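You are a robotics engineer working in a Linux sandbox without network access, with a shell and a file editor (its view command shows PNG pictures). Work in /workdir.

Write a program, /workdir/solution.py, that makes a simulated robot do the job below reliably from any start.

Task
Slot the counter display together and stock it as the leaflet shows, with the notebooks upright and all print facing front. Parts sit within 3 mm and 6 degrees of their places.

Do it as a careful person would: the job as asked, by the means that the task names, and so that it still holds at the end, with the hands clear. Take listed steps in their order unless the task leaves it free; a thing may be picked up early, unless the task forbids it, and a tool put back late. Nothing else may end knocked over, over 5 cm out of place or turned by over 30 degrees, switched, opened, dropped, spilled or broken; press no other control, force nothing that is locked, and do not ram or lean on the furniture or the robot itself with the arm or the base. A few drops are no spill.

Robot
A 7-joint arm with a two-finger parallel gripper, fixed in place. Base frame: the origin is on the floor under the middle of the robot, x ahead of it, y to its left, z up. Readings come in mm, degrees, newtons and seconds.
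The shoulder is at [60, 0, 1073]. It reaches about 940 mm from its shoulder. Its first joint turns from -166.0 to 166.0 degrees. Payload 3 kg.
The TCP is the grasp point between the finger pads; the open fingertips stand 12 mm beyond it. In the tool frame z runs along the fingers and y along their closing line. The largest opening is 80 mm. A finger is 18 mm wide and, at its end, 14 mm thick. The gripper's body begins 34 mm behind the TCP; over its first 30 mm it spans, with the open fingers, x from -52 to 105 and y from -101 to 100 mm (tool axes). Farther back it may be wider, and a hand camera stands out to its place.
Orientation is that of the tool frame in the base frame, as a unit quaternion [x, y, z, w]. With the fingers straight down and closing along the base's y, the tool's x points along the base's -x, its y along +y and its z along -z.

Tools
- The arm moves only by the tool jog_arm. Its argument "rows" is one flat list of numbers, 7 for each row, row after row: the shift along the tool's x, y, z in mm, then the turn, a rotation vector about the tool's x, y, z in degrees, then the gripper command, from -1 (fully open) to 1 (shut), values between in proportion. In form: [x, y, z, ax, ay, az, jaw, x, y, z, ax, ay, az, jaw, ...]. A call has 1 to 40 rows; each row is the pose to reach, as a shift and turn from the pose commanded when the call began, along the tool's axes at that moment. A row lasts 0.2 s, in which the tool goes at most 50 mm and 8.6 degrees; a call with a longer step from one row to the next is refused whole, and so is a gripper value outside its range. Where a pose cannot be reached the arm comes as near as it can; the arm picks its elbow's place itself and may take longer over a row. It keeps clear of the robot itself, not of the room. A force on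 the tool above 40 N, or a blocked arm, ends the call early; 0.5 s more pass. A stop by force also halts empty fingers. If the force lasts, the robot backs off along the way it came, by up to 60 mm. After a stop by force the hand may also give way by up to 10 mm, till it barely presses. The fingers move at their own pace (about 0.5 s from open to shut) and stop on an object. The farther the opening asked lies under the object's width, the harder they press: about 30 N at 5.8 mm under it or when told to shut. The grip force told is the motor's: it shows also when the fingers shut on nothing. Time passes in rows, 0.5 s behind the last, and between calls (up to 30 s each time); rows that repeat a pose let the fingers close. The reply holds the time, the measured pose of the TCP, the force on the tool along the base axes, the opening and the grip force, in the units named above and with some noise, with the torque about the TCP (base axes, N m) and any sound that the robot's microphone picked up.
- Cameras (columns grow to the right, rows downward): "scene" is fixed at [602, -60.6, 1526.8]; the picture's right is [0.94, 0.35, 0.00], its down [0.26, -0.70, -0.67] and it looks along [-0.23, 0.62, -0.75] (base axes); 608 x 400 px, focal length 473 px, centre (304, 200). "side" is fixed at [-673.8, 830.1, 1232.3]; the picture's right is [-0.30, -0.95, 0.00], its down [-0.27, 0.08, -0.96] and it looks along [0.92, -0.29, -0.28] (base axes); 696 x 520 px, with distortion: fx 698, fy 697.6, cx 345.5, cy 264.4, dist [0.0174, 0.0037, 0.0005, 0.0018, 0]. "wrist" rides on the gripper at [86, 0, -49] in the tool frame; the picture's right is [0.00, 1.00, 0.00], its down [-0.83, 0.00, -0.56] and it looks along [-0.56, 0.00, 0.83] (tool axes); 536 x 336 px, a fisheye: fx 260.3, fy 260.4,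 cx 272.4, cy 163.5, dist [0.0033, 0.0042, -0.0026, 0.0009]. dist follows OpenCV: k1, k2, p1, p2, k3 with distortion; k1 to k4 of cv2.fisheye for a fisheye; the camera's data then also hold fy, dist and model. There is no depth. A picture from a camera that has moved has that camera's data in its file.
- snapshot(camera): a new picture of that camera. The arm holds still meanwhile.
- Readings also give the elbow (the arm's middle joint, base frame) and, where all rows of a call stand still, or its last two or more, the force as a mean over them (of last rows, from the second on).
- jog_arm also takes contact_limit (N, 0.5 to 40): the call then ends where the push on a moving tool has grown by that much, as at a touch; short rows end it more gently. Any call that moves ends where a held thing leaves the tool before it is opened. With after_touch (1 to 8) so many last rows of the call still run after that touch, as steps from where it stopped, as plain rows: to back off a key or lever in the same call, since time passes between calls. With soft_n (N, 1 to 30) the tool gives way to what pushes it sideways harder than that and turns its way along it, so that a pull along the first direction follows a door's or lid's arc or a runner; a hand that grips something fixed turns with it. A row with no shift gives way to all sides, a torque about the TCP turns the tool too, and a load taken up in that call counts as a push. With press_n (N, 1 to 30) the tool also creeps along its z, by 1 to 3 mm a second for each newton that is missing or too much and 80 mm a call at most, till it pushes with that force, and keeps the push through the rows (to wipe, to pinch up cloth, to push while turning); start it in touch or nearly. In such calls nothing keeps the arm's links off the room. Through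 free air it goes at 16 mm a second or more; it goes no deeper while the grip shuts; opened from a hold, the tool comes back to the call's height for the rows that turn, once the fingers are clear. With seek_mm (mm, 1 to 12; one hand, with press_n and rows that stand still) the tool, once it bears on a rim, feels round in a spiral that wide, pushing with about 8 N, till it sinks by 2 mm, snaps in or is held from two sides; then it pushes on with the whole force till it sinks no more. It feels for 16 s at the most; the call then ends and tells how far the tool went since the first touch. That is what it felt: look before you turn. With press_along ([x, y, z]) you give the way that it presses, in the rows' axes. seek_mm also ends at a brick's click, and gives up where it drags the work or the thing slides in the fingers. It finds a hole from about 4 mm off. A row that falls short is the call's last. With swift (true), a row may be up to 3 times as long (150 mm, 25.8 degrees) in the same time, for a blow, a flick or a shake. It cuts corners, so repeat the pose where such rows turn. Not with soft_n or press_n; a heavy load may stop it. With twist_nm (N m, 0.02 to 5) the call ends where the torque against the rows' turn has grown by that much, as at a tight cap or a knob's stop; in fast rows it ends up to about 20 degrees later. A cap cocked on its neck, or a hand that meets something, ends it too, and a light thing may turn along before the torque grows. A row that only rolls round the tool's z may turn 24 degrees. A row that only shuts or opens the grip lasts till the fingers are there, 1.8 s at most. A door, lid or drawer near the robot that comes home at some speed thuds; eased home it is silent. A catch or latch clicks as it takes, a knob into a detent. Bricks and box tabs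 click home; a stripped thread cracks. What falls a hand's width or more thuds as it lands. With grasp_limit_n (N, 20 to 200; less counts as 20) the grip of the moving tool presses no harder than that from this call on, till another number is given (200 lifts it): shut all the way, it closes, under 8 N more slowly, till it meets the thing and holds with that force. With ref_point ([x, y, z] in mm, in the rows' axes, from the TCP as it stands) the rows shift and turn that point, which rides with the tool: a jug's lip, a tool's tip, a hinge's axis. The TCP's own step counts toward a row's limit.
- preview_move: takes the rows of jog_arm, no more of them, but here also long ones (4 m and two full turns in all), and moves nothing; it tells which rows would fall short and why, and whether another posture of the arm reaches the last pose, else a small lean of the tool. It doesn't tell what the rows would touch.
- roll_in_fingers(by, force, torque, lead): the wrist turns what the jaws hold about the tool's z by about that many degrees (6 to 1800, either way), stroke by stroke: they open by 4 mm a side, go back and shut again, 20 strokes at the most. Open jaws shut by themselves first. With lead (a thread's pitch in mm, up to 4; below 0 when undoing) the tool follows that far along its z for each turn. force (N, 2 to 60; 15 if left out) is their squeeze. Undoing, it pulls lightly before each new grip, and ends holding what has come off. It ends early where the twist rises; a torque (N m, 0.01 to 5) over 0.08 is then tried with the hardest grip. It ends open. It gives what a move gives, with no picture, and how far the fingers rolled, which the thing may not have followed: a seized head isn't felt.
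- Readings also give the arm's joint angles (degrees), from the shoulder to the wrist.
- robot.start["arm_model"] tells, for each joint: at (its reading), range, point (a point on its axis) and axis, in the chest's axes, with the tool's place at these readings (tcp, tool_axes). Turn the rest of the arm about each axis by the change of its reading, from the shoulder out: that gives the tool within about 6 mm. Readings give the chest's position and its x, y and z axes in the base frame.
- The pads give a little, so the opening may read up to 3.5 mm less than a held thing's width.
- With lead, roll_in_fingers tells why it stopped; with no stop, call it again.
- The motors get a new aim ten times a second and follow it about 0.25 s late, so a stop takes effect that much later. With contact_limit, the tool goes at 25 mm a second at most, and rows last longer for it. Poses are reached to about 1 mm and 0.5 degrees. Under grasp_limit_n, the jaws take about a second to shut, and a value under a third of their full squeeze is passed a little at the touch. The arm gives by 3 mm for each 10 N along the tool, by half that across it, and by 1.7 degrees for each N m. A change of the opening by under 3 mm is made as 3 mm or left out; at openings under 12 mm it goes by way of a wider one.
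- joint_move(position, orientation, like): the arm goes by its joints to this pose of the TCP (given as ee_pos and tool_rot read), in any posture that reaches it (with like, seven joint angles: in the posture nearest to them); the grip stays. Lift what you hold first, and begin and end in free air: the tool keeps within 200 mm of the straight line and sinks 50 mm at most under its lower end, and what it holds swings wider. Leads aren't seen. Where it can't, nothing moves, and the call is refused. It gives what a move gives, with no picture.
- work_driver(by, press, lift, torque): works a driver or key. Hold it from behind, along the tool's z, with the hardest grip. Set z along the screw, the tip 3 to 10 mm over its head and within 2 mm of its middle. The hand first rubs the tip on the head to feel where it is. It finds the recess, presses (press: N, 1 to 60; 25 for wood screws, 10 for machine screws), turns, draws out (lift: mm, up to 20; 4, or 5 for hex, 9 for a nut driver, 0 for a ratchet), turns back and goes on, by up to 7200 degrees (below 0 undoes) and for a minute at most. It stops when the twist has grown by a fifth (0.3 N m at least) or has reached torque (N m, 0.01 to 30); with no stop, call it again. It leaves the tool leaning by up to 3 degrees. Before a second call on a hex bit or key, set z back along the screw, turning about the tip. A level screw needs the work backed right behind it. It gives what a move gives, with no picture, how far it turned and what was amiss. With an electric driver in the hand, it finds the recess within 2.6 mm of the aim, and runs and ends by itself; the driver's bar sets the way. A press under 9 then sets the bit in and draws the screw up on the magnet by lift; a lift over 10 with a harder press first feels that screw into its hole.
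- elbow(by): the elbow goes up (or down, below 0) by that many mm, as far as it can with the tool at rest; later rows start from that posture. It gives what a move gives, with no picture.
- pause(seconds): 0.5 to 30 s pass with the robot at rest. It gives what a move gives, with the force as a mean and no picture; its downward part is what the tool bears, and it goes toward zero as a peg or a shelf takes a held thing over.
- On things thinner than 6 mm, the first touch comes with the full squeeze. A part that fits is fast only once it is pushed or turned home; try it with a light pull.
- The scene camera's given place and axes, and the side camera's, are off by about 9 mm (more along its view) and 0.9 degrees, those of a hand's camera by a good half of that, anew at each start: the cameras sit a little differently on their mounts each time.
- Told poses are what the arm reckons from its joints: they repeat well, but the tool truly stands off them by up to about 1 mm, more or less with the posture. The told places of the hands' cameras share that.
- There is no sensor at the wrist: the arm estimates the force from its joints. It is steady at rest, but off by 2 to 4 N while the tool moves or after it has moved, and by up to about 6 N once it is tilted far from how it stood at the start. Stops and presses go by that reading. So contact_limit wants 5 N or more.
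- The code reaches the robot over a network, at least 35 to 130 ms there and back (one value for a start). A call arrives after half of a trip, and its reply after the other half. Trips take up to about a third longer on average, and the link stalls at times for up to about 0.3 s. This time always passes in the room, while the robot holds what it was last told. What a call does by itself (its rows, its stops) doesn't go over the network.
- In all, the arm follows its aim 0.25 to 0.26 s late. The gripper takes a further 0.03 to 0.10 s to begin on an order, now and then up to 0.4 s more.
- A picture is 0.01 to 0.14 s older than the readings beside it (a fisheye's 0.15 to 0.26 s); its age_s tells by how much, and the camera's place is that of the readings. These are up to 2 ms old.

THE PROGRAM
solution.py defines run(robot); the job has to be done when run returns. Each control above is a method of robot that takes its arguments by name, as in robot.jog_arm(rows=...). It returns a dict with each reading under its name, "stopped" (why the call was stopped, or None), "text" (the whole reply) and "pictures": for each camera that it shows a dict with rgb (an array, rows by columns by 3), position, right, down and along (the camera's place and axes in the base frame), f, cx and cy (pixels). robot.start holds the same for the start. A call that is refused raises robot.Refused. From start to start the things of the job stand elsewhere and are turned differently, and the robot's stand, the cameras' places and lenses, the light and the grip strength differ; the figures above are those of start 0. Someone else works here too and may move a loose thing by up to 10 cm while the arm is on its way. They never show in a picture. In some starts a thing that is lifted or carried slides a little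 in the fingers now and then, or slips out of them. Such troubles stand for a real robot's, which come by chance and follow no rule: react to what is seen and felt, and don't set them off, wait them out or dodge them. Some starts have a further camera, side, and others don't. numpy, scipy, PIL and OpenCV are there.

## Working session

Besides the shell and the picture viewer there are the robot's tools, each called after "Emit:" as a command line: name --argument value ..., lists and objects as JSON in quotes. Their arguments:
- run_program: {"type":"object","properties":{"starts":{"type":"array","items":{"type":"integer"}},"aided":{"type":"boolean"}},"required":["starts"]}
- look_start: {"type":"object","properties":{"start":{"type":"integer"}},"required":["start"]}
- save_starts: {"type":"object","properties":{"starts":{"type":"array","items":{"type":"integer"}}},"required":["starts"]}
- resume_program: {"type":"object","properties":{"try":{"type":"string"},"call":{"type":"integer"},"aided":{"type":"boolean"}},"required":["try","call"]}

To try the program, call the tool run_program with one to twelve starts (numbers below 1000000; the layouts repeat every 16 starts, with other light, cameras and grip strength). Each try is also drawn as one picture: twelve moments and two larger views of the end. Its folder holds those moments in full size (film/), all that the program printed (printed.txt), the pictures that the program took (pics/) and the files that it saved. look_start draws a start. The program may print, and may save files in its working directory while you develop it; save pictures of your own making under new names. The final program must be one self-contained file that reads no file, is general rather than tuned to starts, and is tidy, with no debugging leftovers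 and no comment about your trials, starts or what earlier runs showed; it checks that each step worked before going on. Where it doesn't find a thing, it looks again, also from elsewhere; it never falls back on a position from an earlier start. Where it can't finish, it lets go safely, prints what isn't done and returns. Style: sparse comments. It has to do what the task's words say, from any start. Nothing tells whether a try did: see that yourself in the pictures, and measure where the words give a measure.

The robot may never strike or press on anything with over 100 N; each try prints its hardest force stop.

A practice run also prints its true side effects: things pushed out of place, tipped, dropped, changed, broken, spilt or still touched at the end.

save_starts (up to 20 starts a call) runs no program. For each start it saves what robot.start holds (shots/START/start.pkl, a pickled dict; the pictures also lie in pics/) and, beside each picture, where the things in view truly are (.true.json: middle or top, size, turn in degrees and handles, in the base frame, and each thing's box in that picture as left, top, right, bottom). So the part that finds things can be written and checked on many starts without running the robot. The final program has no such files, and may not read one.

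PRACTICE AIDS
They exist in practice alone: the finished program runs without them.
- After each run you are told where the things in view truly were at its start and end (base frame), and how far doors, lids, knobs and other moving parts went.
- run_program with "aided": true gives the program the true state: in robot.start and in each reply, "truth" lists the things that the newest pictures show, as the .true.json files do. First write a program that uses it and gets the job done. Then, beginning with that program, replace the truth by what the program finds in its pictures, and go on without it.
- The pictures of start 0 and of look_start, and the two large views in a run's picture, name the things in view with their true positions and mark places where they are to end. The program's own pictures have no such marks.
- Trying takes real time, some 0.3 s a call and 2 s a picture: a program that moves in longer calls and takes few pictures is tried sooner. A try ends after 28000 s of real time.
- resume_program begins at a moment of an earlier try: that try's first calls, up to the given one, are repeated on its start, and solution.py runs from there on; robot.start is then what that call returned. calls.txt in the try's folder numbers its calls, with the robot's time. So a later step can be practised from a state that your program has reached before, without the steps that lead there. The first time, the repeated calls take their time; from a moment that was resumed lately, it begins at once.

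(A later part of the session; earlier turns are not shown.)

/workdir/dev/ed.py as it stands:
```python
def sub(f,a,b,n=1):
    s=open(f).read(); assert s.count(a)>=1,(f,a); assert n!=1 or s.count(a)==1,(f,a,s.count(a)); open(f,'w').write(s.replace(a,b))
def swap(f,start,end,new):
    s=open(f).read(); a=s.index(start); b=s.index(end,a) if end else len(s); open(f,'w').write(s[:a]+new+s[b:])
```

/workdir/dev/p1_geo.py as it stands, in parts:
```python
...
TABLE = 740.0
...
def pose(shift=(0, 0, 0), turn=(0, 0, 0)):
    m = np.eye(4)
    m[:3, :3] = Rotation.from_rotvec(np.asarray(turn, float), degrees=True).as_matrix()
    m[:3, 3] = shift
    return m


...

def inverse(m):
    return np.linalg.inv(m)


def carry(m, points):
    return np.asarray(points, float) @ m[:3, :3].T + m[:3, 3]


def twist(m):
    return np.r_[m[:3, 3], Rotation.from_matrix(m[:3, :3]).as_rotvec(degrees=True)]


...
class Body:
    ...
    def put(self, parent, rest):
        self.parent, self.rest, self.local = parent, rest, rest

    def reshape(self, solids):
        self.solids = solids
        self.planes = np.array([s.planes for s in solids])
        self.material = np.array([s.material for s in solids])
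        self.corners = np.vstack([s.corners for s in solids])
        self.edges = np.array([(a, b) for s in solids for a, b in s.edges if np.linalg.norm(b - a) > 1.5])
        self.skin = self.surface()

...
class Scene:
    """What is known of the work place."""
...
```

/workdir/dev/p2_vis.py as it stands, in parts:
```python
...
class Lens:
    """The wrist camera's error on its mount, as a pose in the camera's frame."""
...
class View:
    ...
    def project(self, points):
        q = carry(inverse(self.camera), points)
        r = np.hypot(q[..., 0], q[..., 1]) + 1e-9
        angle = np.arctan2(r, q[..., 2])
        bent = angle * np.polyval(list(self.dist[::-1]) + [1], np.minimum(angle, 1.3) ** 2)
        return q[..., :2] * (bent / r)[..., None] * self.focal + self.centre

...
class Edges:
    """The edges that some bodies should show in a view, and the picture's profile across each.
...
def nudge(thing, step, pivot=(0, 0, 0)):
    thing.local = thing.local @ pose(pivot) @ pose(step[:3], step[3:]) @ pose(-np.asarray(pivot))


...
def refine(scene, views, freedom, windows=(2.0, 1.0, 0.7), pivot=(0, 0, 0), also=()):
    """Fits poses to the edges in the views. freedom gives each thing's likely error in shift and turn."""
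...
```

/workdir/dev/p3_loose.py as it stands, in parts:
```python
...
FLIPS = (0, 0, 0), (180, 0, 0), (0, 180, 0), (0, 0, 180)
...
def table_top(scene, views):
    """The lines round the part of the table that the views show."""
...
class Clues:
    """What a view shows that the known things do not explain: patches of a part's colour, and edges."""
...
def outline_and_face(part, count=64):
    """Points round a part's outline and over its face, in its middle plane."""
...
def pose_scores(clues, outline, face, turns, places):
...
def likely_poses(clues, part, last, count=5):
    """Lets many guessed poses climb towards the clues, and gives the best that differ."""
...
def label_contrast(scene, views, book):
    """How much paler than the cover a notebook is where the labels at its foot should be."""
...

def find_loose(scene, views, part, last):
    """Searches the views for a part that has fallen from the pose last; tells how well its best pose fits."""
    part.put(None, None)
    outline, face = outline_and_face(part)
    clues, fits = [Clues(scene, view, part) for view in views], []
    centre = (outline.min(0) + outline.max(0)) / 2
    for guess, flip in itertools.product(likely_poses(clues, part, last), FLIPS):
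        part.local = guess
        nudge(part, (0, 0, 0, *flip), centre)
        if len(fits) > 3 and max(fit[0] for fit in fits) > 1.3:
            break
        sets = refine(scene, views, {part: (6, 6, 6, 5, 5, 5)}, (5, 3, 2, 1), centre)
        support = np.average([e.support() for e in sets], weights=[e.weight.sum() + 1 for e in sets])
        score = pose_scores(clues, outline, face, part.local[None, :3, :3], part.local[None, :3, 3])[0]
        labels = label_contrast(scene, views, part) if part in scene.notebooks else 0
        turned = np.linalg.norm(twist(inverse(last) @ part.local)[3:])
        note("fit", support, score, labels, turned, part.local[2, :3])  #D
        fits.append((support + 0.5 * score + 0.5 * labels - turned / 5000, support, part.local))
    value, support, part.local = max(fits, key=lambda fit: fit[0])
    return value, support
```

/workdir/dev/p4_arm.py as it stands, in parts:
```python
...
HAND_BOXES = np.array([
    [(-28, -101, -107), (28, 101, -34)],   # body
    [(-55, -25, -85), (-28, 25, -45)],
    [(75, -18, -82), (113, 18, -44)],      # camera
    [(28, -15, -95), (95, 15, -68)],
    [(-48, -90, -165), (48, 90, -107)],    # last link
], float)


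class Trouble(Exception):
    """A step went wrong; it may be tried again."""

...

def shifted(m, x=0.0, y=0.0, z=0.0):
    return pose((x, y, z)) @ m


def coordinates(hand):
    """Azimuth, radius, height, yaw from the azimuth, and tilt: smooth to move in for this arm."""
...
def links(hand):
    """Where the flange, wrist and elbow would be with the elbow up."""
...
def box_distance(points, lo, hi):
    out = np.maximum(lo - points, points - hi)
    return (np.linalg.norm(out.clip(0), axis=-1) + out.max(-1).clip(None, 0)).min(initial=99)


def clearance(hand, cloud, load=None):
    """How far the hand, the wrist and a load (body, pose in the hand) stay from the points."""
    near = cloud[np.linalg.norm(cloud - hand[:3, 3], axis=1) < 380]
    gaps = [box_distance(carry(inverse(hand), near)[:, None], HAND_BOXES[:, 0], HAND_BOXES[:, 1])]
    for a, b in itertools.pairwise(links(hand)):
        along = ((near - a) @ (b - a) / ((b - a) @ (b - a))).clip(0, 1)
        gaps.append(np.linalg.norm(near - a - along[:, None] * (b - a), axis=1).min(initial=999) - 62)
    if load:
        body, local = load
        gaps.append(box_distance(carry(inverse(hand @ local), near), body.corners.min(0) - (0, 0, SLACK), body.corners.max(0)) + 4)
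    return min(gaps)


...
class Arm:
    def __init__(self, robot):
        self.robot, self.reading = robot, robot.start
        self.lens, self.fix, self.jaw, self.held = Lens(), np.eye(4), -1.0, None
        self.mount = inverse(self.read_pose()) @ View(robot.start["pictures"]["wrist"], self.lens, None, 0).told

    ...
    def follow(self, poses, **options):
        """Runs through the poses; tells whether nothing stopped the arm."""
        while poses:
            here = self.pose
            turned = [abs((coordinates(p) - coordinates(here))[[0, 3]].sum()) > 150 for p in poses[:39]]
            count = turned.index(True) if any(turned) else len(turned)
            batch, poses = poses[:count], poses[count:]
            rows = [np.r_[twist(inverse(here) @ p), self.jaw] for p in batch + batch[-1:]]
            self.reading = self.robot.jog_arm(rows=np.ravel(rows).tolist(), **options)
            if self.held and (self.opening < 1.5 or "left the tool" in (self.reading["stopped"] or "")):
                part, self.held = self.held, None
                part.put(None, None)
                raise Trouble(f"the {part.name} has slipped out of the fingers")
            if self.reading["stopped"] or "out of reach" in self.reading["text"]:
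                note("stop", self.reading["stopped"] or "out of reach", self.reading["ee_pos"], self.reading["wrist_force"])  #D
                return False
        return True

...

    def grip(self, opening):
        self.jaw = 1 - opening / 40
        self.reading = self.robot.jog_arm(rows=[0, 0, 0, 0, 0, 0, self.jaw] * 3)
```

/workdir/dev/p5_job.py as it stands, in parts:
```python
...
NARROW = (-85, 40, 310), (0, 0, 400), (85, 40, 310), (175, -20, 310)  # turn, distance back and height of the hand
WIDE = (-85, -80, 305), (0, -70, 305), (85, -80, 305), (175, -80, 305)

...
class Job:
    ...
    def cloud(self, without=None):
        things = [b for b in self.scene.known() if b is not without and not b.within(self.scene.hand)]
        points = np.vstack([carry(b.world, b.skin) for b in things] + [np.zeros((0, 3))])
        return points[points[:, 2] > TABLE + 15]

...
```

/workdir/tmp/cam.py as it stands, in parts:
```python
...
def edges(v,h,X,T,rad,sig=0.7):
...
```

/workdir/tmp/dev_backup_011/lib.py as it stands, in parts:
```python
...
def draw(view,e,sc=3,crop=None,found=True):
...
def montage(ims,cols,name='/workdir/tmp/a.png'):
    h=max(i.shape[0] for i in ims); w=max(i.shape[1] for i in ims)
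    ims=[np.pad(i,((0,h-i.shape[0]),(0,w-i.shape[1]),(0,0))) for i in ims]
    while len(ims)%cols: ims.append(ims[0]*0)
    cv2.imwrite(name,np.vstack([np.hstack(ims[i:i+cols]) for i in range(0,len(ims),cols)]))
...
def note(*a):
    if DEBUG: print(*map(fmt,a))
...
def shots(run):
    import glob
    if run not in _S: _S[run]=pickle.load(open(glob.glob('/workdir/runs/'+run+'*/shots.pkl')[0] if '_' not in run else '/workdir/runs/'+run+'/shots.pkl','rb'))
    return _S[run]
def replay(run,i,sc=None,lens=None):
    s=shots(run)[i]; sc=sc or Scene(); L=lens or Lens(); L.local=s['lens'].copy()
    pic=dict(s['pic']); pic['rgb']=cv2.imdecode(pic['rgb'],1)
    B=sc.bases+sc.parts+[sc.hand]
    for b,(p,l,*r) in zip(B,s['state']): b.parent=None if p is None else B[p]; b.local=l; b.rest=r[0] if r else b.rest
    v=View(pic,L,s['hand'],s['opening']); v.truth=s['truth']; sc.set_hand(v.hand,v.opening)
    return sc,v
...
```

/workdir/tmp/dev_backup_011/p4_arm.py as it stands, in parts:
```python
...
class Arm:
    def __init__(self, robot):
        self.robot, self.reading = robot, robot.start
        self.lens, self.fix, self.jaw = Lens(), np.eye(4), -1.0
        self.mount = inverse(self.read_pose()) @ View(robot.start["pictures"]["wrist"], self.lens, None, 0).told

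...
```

Emit:
run_program --starts '[5,9,15]' --aided true

```text
start 5: the program ran to its end; ended at 308 s after 185 calls; force stops 0; side effects: none; picture: runs/017_start5/film.png
truly, at the start (base frame, mm): display plinth middle [433.0, 454.0, 766.0], turned -129.0 degrees; side board middle [475.0, 165.0, 807.0], turned -45.0 degrees; side board middle [557.0, 84.0, 807.0], turned -45.0 degrees; low cross board middle [155.0, 600.0, 772.0], turned -9.0 degrees; medium cross board middle [164.0, 655.0, 785.0], turned -9.0 degrees; tall cross board middle [173.0, 714.0, 798.0], turned -9.0 degrees; divider middle [555.0, 163.0, 800.0], turned -45.0 degrees; display notebook middle [683.0, 212.0, 811.0], turned -45.0 degrees; display notebook middle [557.0, 246.0, 811.0], turned -45.0 degrees; display notebook middle [637.0, 166.0, 811.0], turned -45.0 degrees; display notebook middle [602.0, 292.0, 811.0], turned -45.0 degrees; header sign middle [183.0, 775.0, 870.0], turned -9.0 degrees; board holder middle [169.0, 689.0, 760.0], turned -9.0 degrees
truly, at the end (base frame, mm): display plinth middle [433.0, 454.0, 766.0], turned -129.0 degrees; side board middle [475.0, 165.0, 807.0], turned -45.0 degrees; side board middle [557.0, 84.0, 807.0], turned -45.0 degrees; low cross board middle [258.0, 460.0, 742.0], turned 42.0 degrees; medium cross board middle [164.0, 655.0, 785.0], turned -9.0 degrees; tall cross board middle [173.0, 714.0, 798.0], turned -9.0 degrees; divider middle [555.0, 163.0, 800.0], turned -45.0 degrees; display notebook middle [683.0, 212.0, 811.0], turned -45.0 degrees; display notebook middle [557.0, 246.0, 811.0], turned -45.0 degrees; display notebook middle [637.0, 166.0, 811.0], turned -45.0 degrees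; display notebook middle [602.0, 292.0, 811.0], turned -45.0 degrees; header sign middle [183.0, 775.0, 870.0], turned -9.0 degrees; board holder middle [169.0, 689.0, 760.0], turned -9.0 degrees; leaflet middle [598.0, 735.0, 873.0], turned -47.0 degrees; book holder middle [579.0, 188.0, 752.0], turned -45.0 degrees
low cross board end 185 calls 34 pictures 308.40 s; real 248.53 cpu 37.85

start 9: the program ran to its end; ended at 311 s after 185 calls; force stops 0; side effects: none; picture: runs/017_start9/film.png
truly, at the start (base frame, mm): display plinth middle [332.0, 398.0, 766.0], turned -148.0 degrees; side board middle [483.0, 264.0, 807.0], turned -75.0 degrees; side board middle [512.0, 152.0, 807.0], turned -75.0 degrees; low cross board middle [55.0, 584.0, 772.0], turned -55.0 degrees; medium cross board middle [100.0, 615.0, 785.0], turned -55.0 degrees; tall cross board middle [149.0, 649.0, 798.0], turned -55.0 degrees; divider middle [551.0, 222.0, 800.0], turned -75.0 degrees; display notebook middle [686.0, 198.0, 811.0], turned -75.0 degrees; display notebook middle [594.0, 292.0, 811.0], turned -75.0 degrees; display notebook middle [623.0, 182.0, 811.0], turned -75.0 degrees; display notebook middle [657.0, 309.0, 811.0], turned -75.0 degrees; header sign middle [200.0, 684.0, 870.0], turned -55.0 degrees; board holder middle [129.0, 635.0, 760.0], turned -55.0 degrees
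truly, at the end (base frame, mm): display plinth middle [332.0, 398.0, 766.0], turned -148.0 degrees; side board middle [483.0, 264.0, 807.0], turned -75.0 degrees; side board middle [512.0, 152.0, 807.0], turned -75.0 degrees; low cross board middle [55.0, 584.0, 772.0], turned -55.0 degrees; medium cross board middle [100.0, 615.0, 785.0], turned -55.0 degrees; tall cross board middle [149.0, 649.0, 798.0], turned -55.0 degrees; divider middle [551.0, 222.0, 800.0], turned -75.0 degrees; display notebook middle [686.0, 198.0, 811.0], turned -75.0 degrees; display notebook middle [594.0, 292.0, 811.0], turned -75.0 degrees; display notebook middle [476.0, 557.0, 744.0], turned -141.0 degrees; display notebook middle [657.0, 309.0, 811.0], turned -75.0 degrees; header sign middle [200.0, 684.0, 870.0], turned -55.0 degrees; leaflet middle [516.0, 724.0, 873.0], turned -35.0 degrees; board holder middle [129.0, 635.0, 760.0], turned -55.0 degrees; book holder middle [585.0, 231.0, 752.0], turned -75.0 degrees
blue notebook end 185 calls 34 pictures 311.40 s; real 252.45 cpu 38.56

start 15: the program ran to its end; ended at 306 s after 184 calls; force stops 0; side effects: none; picture: runs/017_start15/film.png
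truly, at the start (base frame, mm): display plinth middle [347.0, 524.0, 766.0], turned -139.0 degrees; side board middle [395.0, 344.0, 807.0], turned -57.0 degrees; side board middle [459.0, 247.0, 807.0], turned -57.0 degrees; low cross board middle [73.0, 724.0, 772.0], turned -42.0 degrees; medium cross board middle [110.0, 765.0, 785.0], turned -42.0 degrees; tall cross board middle [150.0, 810.0, 798.0], turned -42.0 degrees; divider middle [473.0, 326.0, 800.0], turned -57.0 degrees; display notebook middle [609.0, 347.0, 811.0], turned -57.0 degrees; display notebook middle [492.0, 406.0, 811.0], turned -57.0 degrees; display notebook middle [554.0, 311.0, 811.0], turned -57.0 degrees; display notebook middle [546.0, 442.0, 811.0], turned -57.0 degrees; header sign middle [191.0, 855.0, 870.0], turned -42.0 degrees; book holder middle [502.0, 345.0, 752.0], turned -57.0 degrees
truly, at the end (base frame, mm): display plinth middle [347.0, 524.0, 766.0], turned -139.0 degrees; side board middle [395.0, 344.0, 807.0], turned -57.0 degrees; side board middle [644.0, 168.0, 742.0], turned -64.0 degrees; low cross board middle [73.0, 724.0, 772.0], turned -42.0 degrees; medium cross board middle [110.0, 765.0, 785.0], turned -42.0 degrees; tall cross board middle [150.0, 810.0, 798.0], turned -42.0 degrees; divider middle [473.0, 326.0, 800.0], turned -57.0 degrees; display notebook middle [609.0, 347.0, 811.0], turned -57.0 degrees; display notebook middle [492.0, 406.0, 811.0], turned -57.0 degrees; display notebook middle [554.0, 311.0, 811.0], turned -57.0 degrees; display notebook middle [546.0, 442.0, 811.0], turned -57.0 degrees; header sign middle [191.0, 855.0, 870.0], turned -42.0 degrees; book holder middle [502.0, 345.0, 752.0], turned -57.0 degrees
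side board end 184 calls 34 pictures 305.90 s; real 252.78 cpu 36.94
```

```bash
cd /workdir/runs; for s in 5 9 15; do grep -E "^end" 017_start$s/notes.txt | cut -c1-150; done; grep preview 017_start5/notes.txt | cut -c1-260 | awk 'NR<=6 || (NR>18 && NR<=24)'
```

```text
end edge 347.90 45.00
end spot 11.37 [263.37 456.77 740.00 0.00 0.00 40.00]
end found [1.84 0.98] [0.00 -1.00 0.02] [[254.00 465.00 742.00] 90 44.00]
end scoop 0 1 23.96
end touch 2.74 [-1.00 0.00 1.90]
end low 4.50 [-0.50 1.70 0.10]
end RESULT 0 1 [[259.00 460.00 742.00] 90 42.00]
end found [1.85 0.98] [0.00 -1.00 0.03] [[259.00 460.00 742.00] 90 42.00]
end scoop 8 1 19.85
end touch 4.82 [-0.50 0.00 1.90]
end low 5.93 [-0.30 0.50 0.10]
end RESULT 8 1 [[256.00 463.00 742.00] 90 44.00]
end found [1.83 0.98] [0.00 -1.00 0.02] [[256.00 463.00 742.00] 90 44.00]
end scoop 8 0.40 23.53
end touch 4.86 [0.30 0.10 0.30]
end low 5.79 [0.60 0.40 0.90]
end RESULT 8 0.40 [[259.00 459.00 742.00] 90 42.00]
end found [1.85 0.98] [-0.00 -1.00 0.02] [[259.00 459.00 742.00] 90 42.00]
end scoop 14 1 16.70
end touch 6.18 [-1.00 0.10 0.60]
end low 7.10 [0.00 -0.70 1.20]
end RESULT 14 1 [[260.00 458.00 742.00] 90 42.00]
end found [1.81 0.95] [0.00 -1.00 0.02] [[260.00 458.00 742.00] 90 42.00]
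end scoop 8 3 18.69
end touch 5.36 [-0.80 -1.20 1.70]
end low 6.66 [0.50 0.70 1.00]
end RESULT 8 3 [[258.00 460.00 742.00] 90 42.00]
end 185 calls 34 pictures 308.40 s; real 248.53 cpu 37.85
end edge 298.80 45.48
end spot 29.88 [452.15 549.40 740.00 -0.00 -0.00 -140.00]
end found [2.77 0.92] [-0.01 -1.00 -0.08] [[497.00 494.00 744.00] 90 -140.00]
end scoop 0 1 36.89
end touch 11.05 [0.40 1.10 1.20]
end low 12.22 [1.20 0.00 -0.40]
end RESULT 0 1 [[483.00 546.00 744.00] 90 -140.00]
end found [2.86 0.90] [-0.03 -0.99 -0.14] [[483.00 546.00 744.00] 90 -140.00]
end scoop 8 1 42.10
end touch 4.04 [2.10 1.10 2.10]
end low 5.30 [1.80 1.80 1.00]
end RESULT 8 1 [[489.00 540.00 744.00] 90 -139.00]
end found [2.73 0.85] [-0.03 -1.00 -0.05] [[489.00 540.00 744.00] 90 -139.00]
end scoop 8 0.40 23.33
end touch 4.47 [0.50 1.20 0.60]
end low 5.48 [-0.50 0.50 0.90]
end RESULT 8 0.40 [[478.00 554.00 744.00] 90 -141.00]
end found [2.82 0.87] [-0.02 -1.00 -0.06] [[478.00 554.00 744.00] 90 -141.00]
end scoop 14 1 23.85
end touch 6.54 [0.90 0.30 1.40]
end low 7.54 [-0.70 0.60 0.70]
end RESULT 14 1 [[474.00 560.00 744.00] 90 -142.00]
end found [2.79 0.88] [-0.02 -1.00 -0.06] [[474.00 560.00 744.00] 90 -142.00]
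end scoop 8 3 35.40
end touch 4.74 [1.20 -0.60 2.60]
end low 5.45 [1.00 0.70 1.30]
end RESULT 8 3 [[476.00 557.00 744.00] 90 -141.00]
end 185 calls 34 pictures 311.40 s; real 252.45 cpu 38.56
end edge 347.90 45.00
end spot 68.86 [591.26 142.35 740.00 0.00 0.00 -60.00]
end found [1.80 0.98] [0.01 -1.00 -0.01] [[643.00 168.00 742.00] 90 -63.00]
end scoop 0 1 85.31
end touch 6.57 [0.40 0.80 0.80]
end low 7.71 [0.20 0.70 0.20]
end RESULT 0 1 [[643.00 168.00 742.00] 90 -63.00]
end found [1.82 0.98] [-0.01 -1.00 -0.00] [[643.00 168.00 742.00] 90 -63.00]
end scoop 8 1 79.25
end touch 4.76 [1.80 0.90 -0.50]
end low 5.63 [1.50 0.70 -0.90]
end RESULT 8 1 [[647.00 170.00 742.00] 90 -63.00]
end found [1.81 0.99] [-0.01 -1.00 -0.00] [[647.00 170.00 742.00] 90 -63.00]
end scoop 8 0.40 88.47
end touch 4.72 [-0.30 1.00 0.60]
end low 6.04 [0.00 1.80 -0.20]
end RESULT 8 0.40 [[641.00 167.00 742.00] 90 -64.00]
end found [1.83 0.99] [-0.02 -1.00 0.00] [[641.00 167.00 742.00] 90 -64.00]
end scoop 14 1 89.00
end touch 6.02 [2.10 1.30 0.80]
end low 6.83 [2.50 1.30 -0.20]
end RESULT 14 1 [[641.00 167.00 742.00] 90 -64.00]
end found [1.82 0.98] [-0.01 -1.00 -0.00] [[641.00 167.00 742.00] 90 -64.00]
end scoop 8 3 78.45
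end touch 4.44 [2.20 1.50 0.40]
end low 5.84 [2.00 1.70 -0.20]
end RESULT 8 3 [[644.00 168.00 742.00] 90 -64.00]
end 184 calls 34 pictures 305.90 s; real 252.78 cpu 36.94
preview -400 would fall short: row 4, 5, 6 (row 4: joint 2, 5 at its end (1 is at the shoulder); short by 10.0 mm and 3.0 degrees; another posture of the arm reaches the last pose)
preview -400 would fall short: row 11, 12, 13 (row 11: joint 5 at its end (1 is at the shoulder); short by 7.0 mm and 58.0 degrees; another posture of the arm reaches the last pose)
preview -400 would fall short: row 6 (row 6: joint 2, 6 at its end (1 is at the shoulder); short by 103.0 mm and 1.0 degrees; another posture of the arm reaches the last pose)
preview -400 would fall short: row 11, 12 (row 11: joint 5 at its end (1 is at the shoulder); short by 11.0 mm and 89.0 degrees; another posture of the arm reaches the last pose)
preview -400 would fall short: row 6 (row 6: joint 2, 7 at its end (1 is at the shoulder); short by 11.0 mm and 1.0 degrees; another posture of the arm reaches the last pose)
preview -400 every row is in reach
preview 0 would fall short: row 5, 6 (row 5: the arm would meet the robot's body; short by 38.0 mm and 18.0 degrees; no clear posture reaches the last pose from here; it does with the tool turned by [0.0, 0.0, -30.0] degrees about the base 
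preview 0 would fall short: row 10, 11, 12, 13 (row 10: the arm would meet the robot's body; short by 16.0 mm and 21.0 degrees; no clear posture reaches the last pose from here; it does with the tool turned by [0.0, 0.0, -30.0] degrees abou
preview 0 would fall short: row 4, 5, 6 (row 4: the arm would meet the robot's body; short by 33.0 mm and 15.0 degrees; no clear posture reaches the last pose from here; it does with the tool turned by [-15.0, 15.0, 21.0] degrees about the 
preview 0 would fall short: row 10, 11, 12 (row 10: the arm would meet the robot's body; short by 11.0 mm and 12.0 degrees; no clear posture reaches the last pose from here; it does with the tool turned by [-15.0, 15.0, 21.0] degrees about 
preview 0 would fall short: row 4, 5, 6 (row 4: the arm would meet the robot's body; short by 26.0 mm and 12.0 degrees; another posture of the arm reaches the last pose)
preview 0 every row is in reach
```

```bash
cd /workdir/runs; grep -h "^drag" 015*/notes.txt 014*/notes.txt | head -20; cd ../dev; cat > t27.py <<'E'
from lib import *
import lib; lib.DEBUG=False
run='017_start9'
S=shots(run); print(len(S))
ims=[]
for i in (14,15,16,17):
    sc,v=replay(run,i); ims.append((sc,v))
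sc=ims[0][0]; L=ims[0][1].lens
views=[replay(run,i,sc,L)[1] for i in (14,15,16,17)]
part=sc.notebooks[1]; sc.table=table_top(sc,[replay(run,j,Scene(),L)[1] for j in range(3)])
lib.DEBUG=True
print(find_loose(sc,views,part,pose((483,546,800))))
o=[]
for v in views:
    c=carry(part.world,part.corners.mean(0)); u,w=(np.array([536,336])-v.project(c)).astype(int); u=np.clip(u,60,476); w=np.clip(w,60,276)
    o.append(draw(v,Edges(sc,v,[part],3),4,(u-60,w-60,u+60,w+60)))
montage(o,4)
E
python t27.py | head -8; grep -n "look\|found" ../runs/017_start9/notes.txt | sed -n 12,26p | cut -c1-80
```

```text
drag board holder [32.61 -31.01] [0.00 -90.00 23.00 180.00 -0.00 0.00] 10.00
drag True [-2.20 0.40 1.80] 20.90
drag board holder [-33.22 33.58] [0.00 -90.00 23.00 180.00 -0.00 0.00] 10.00
drag True [0.80 -2.90 0.70] 20.90
drag board holder [28.43 34.88] [0.00 -90.00 23.00 180.00 -0.00 0.00] 10.00
drag True [-0.20 -0.60 0.40] 21.10
drag board holder [-16.13 -83.46] [0.00 -90.00 23.00 180.00 -0.00 0.00] 10.00
drag True [0.90 3.20 -0.60] 21.10
drag board holder [-13.25 47.16] [0.00 -90.00 23.00 180.00 -0.00 0.00] 10.00
drag True [0.50 -1.00 0.10] 21.10
drag board holder [-31.36 -32.27] [0.00 -90.00 23.00 180.00 -0.00 0.00] 10.00
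drag True [0.00 -0.80 4.30] 20.90
drag board holder [-7.60 -23.82] [0.00 -90.00 23.00 180.00 -0.00 0.00] 10.00
drag True [0.20 -1.80 -0.90] 20.90
drag board holder [36.79 56.13] [0.00 -90.00 23.00 180.00 -0.00 0.00] 10.00
drag True [0.30 -1.40 -0.60] 20.90
drag board holder [-37.48 -24.90] [0.00 -90.00 23.00 180.00 -0.00 0.00] 10.00
drag True [-0.20 0.20 2.50] 20.90
drag board holder [37.17 24.41] [0.00 -90.00 23.00 180.00 -0.00 0.00] 10.00
drag True [0.50 0.60 1.00] 20.90
34
fit 0.75 1.69 0.04 151.97 [-0.06 0.99 0.13]
fit 0.75 1.69 2.17 151.30 [-0.06 -0.99 -0.13]
fit 0.76 1.69 -0.89 104.54 [0.06 0.99 -0.13]
fit 0.76 1.69 -0.30 89.37 [0.06 -0.99 0.13]
(np.float64(2.6535275221027774), np.float64(0.7544208896890561))
64:look 7 call 63 t 52.00 [622.57 180.05 1075.09]
67:look 8 call 65 t 55.40 [623.32 180.22 893.61]
72:look 9 call 78 t 85.70 [520.26 507.66 1044.63]
74:look 10 call 80 t 89.40 [480.84 589.95 1044.56]
75:look 11 call 82 t 93.10 [391.91 600.81 1045.53]
76:look 12 call 84 t 96.80 [400.75 487.77 1044.80]
81:end found [2.77 0.92] [-0.01 -1.00 -0.08] [[497.00 494.00 744.00] 90 -140.00]
89:look 13 call 95 t 117.20 [489.01 473.26 775.25]
91:look 14 call 100 t 131.70 [522.79 503.40 1045.05]
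92:look 15 call 102 t 135.50 [486.80 586.27 1045.11]
93:look 16 call 104 t 139.20 [395.38 595.56 1045.25]
94:look 17 call 106 t 142.90 [404.00 483.52 1044.41]
99:end found [2.86 0.90] [-0.03 -0.99 -0.14] [[483.00 546.00 744.00] 90 -140.00]
107:look 18 call 118 t 169.50 [459.13 545.26 774.40]
109:look 19 call 122 t 178.30 [512.61 557.43 1044.53]
```

View /workdir/tmp/a.png

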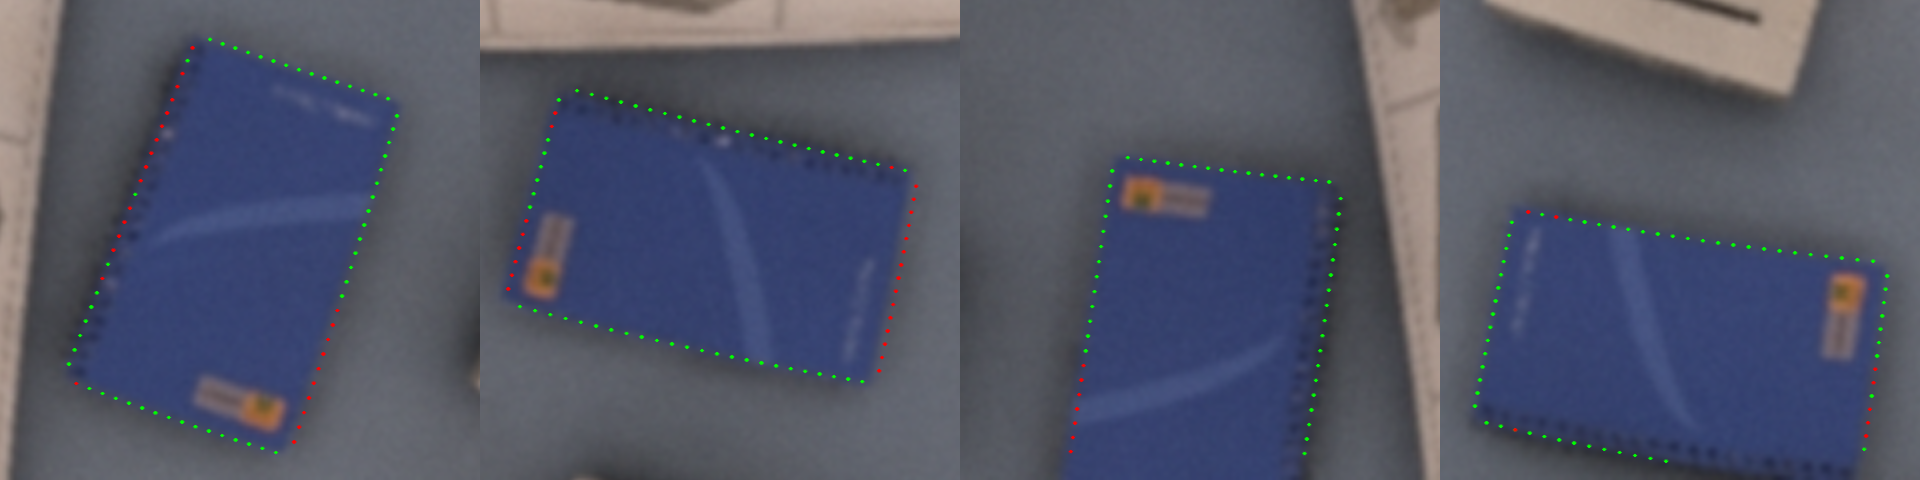

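```bash
cd /workdir/dev; cp -r /workdir/dev /workdir/tmp/dev_backup_017; python - <<'E'
from ed import *
sub('p5_job.py','WIDE = (-85, -80, 305), (0, -70, 305), (85, -80, 305), (175, -80, 305)','WIDE = (-85, 85, 305), (0, 75, 305), (85, 85, 305), (175, 60, 305)')

# finder: snap to a resting pose where that fits as well
swap('p3_loose.py','def find_loose',None,'''def fit_loose(scene, views, part, freedom=(6, 6, 6, 5, 5, 5), windows=(5, 3, 2, 1)):
    sets = refine(scene, views, {part: freedom}, windows, part.middle)
    return np.average([edges.support() for edges in sets], weights=[edges.weight.sum() + 1 for edges in sets])


def settle(scene, views, part, support):
    """Levels a part that seems to lie or stand squarely, if the views agree."""
    free, up = part.local, part.local[2, :3]
    axis = np.eye(3)[np.abs(up).argmax()] * np.sign(up[np.abs(up).argmax()])
    if up @ axis < 0.985 or part is scene.header:
        return
    nudge(part, (0, 0, 0, *np.degrees(np.cross(axis, up))), part.middle)
    height = carry(part.local, part.corners)[:, 2].min() - TABLE
    part.local = shifted(part.local, z=-height * (height < 4))
    upward = np.abs(axis)
    if fit_loose(scene, views, part, (*(3 - 3 * upward * (height < 4)), *(3 * upward)), (2, 1, 1)) < support - 0.04 - 0.1 * (height < 4):
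        part.local = free


def find_loose(scene, views, part, last):
    """Searches the views for a part that has fallen from the pose last; tells whether it was found."""
    part.put(None, None)
    outline, face = outline_and_face(part)
    clues, fits = [Clues(scene, view, part) for view in views], []
    for guess in likely_poses(clues, part, last):
        for flip in FLIPS:
            part.local = guess
            nudge(part, (0, 0, 0, *flip), (outline.min(0) + outline.max(0)) / 2)
            support = fit_loose(scene, views, part)
            score = pose_scores(clues, outline, face, part.local[None, :3, :3], part.local[None, :3, 3])[0]
            labels = label_contrast(scene, views, part) if part in scene.notebooks else 0
            turned = np.linalg.norm(twist(inverse(last) @ part.local)[3:])
            note("fit", support, score, labels, turned, part.local[2, :3])  #D
            fits.append((support + score / 2 + np.clip(labels, -0.4, 0.4) / 2 - turned / 5000, support, part.local))
        value, support, part.local = max(fits, key=lambda fit: fit[0])
        if value > 1.2 and support > 0.7:
            break
    if value < 0.65 or support < 0.55:
        part.local = None
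        return False
    settle(scene, views, part, support)
    note("loose", value, support, part.local[2, :3], carry(part.local, part.middle))  #D
    return True
''')
sub('p1_geo.py','''        self.corners = np.vstack([s.corners for s in solids])
''','''        self.corners = np.vstack([s.corners for s in solids])
        self.middle = (self.corners.min(0) + self.corners.max(0)) / 2
''')
sub('p4_arm.py','''def shifted(m, x=0.0, y=0.0, z=0.0):
    return pose((x, y, z)) @ m


''','')
sub('p1_geo.py','''def inverse(m):''','''def shifted(m, x=0.0, y=0.0, z=0.0):
    return pose((x, y, z)) @ m


def inverse(m):''')

# arm: fingers and table in the clearance, elbow
sub('p4_arm.py','''], float)

''','''], float)
FINGER_BOXES = np.array([[(-9, 0, -6), (9, 14, 12)], [(-9, 8, -21), (9, 21, -6)], [(-10, 16, -40), (10, 27, -21)]], float)
FINGERTIP = 12.2

''')
sub('p4_arm.py','''    if load:
        body, local = load
''','''    gaps.append(lowest(hand, HAND_BOXES) - TABLE)
    gaps.append(min(links(hand)[0][2], links(hand)[1][2]) - 62 - TABLE)
    if load:
        body, local = load
''')
sub('p4_arm.py','''def clearance(hand, cloud, load=None):
    """How far the hand, the wrist and a load (body, pose in the hand) stay from the points."""
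''','''def lowest(frame, boxes):
    return frame[2, 3] + (boxes * frame[2, :3]).min(1).sum(1).min()


def finger_clearance(hand, opening, cloud):
    """How far the fingers stay from the points; they may touch the table."""
    points = carry(inverse(hand), cloud[np.linalg.norm(cloud - hand[:3, 3], axis=1) < 120])
    points[:, 1] = np.abs(points[:, 1]) - opening / 2
    tips = np.array([[(-9, -opening / 2 - 14, 0), (9, opening / 2 + 14, FINGERTIP)]])
    return min(box_distance(points[:, None], FINGER_BOXES[:, 0], FINGER_BOXES[:, 1]), 3 * (lowest(hand, tips) - TABLE + 2))


def clearance(hand, cloud, load=None):
    """How far the hand, the wrist and a load (body, pose in the hand) stay from the points and the table."""
''')
sub('p4_arm.py','''    def grip(self, opening):''','''    def raise_elbow(self):
        if abs(self.reading["joint angles"][2]) > 35:
            self.reading = self.robot.elbow(by=300)
            note("elbow", self.reading["joint angles"], self.reading["text"][:80])  #D

    def grip(self, opening):''')
sub('p4_arm.py','''                part, self.held = self.held, None
                part.put(None, None)
''','''                part, self.held = self.held, None
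                self.last_held = self.pose @ part.local
                part.put(None, None)
''')
sub('p4_arm.py','''self.lens, self.fix, self.jaw, self.held = Lens(), np.eye(4), -1.0, None''','''self.lens, self.fix, self.jaw = Lens(), np.eye(4), -1.0
        self.held = self.last_held = None''')
E
sed -n 1,12p /workdir/runs/017_start9/calls.txt | cut -c1-200
```

```text
1 1.5 s jog_arm
2 3.3 s jog_arm
3 7.1 s jog_arm
4 7.2 s snapshot
5 10.0 s jog_arm
6 10.1 s snapshot
7 12.9 s jog_arm
8 12.9 s snapshot
9 16.8 s jog_arm
10 16.9 s snapshot
11 20.5 s jog_arm
12 20.6 s snapshot
```

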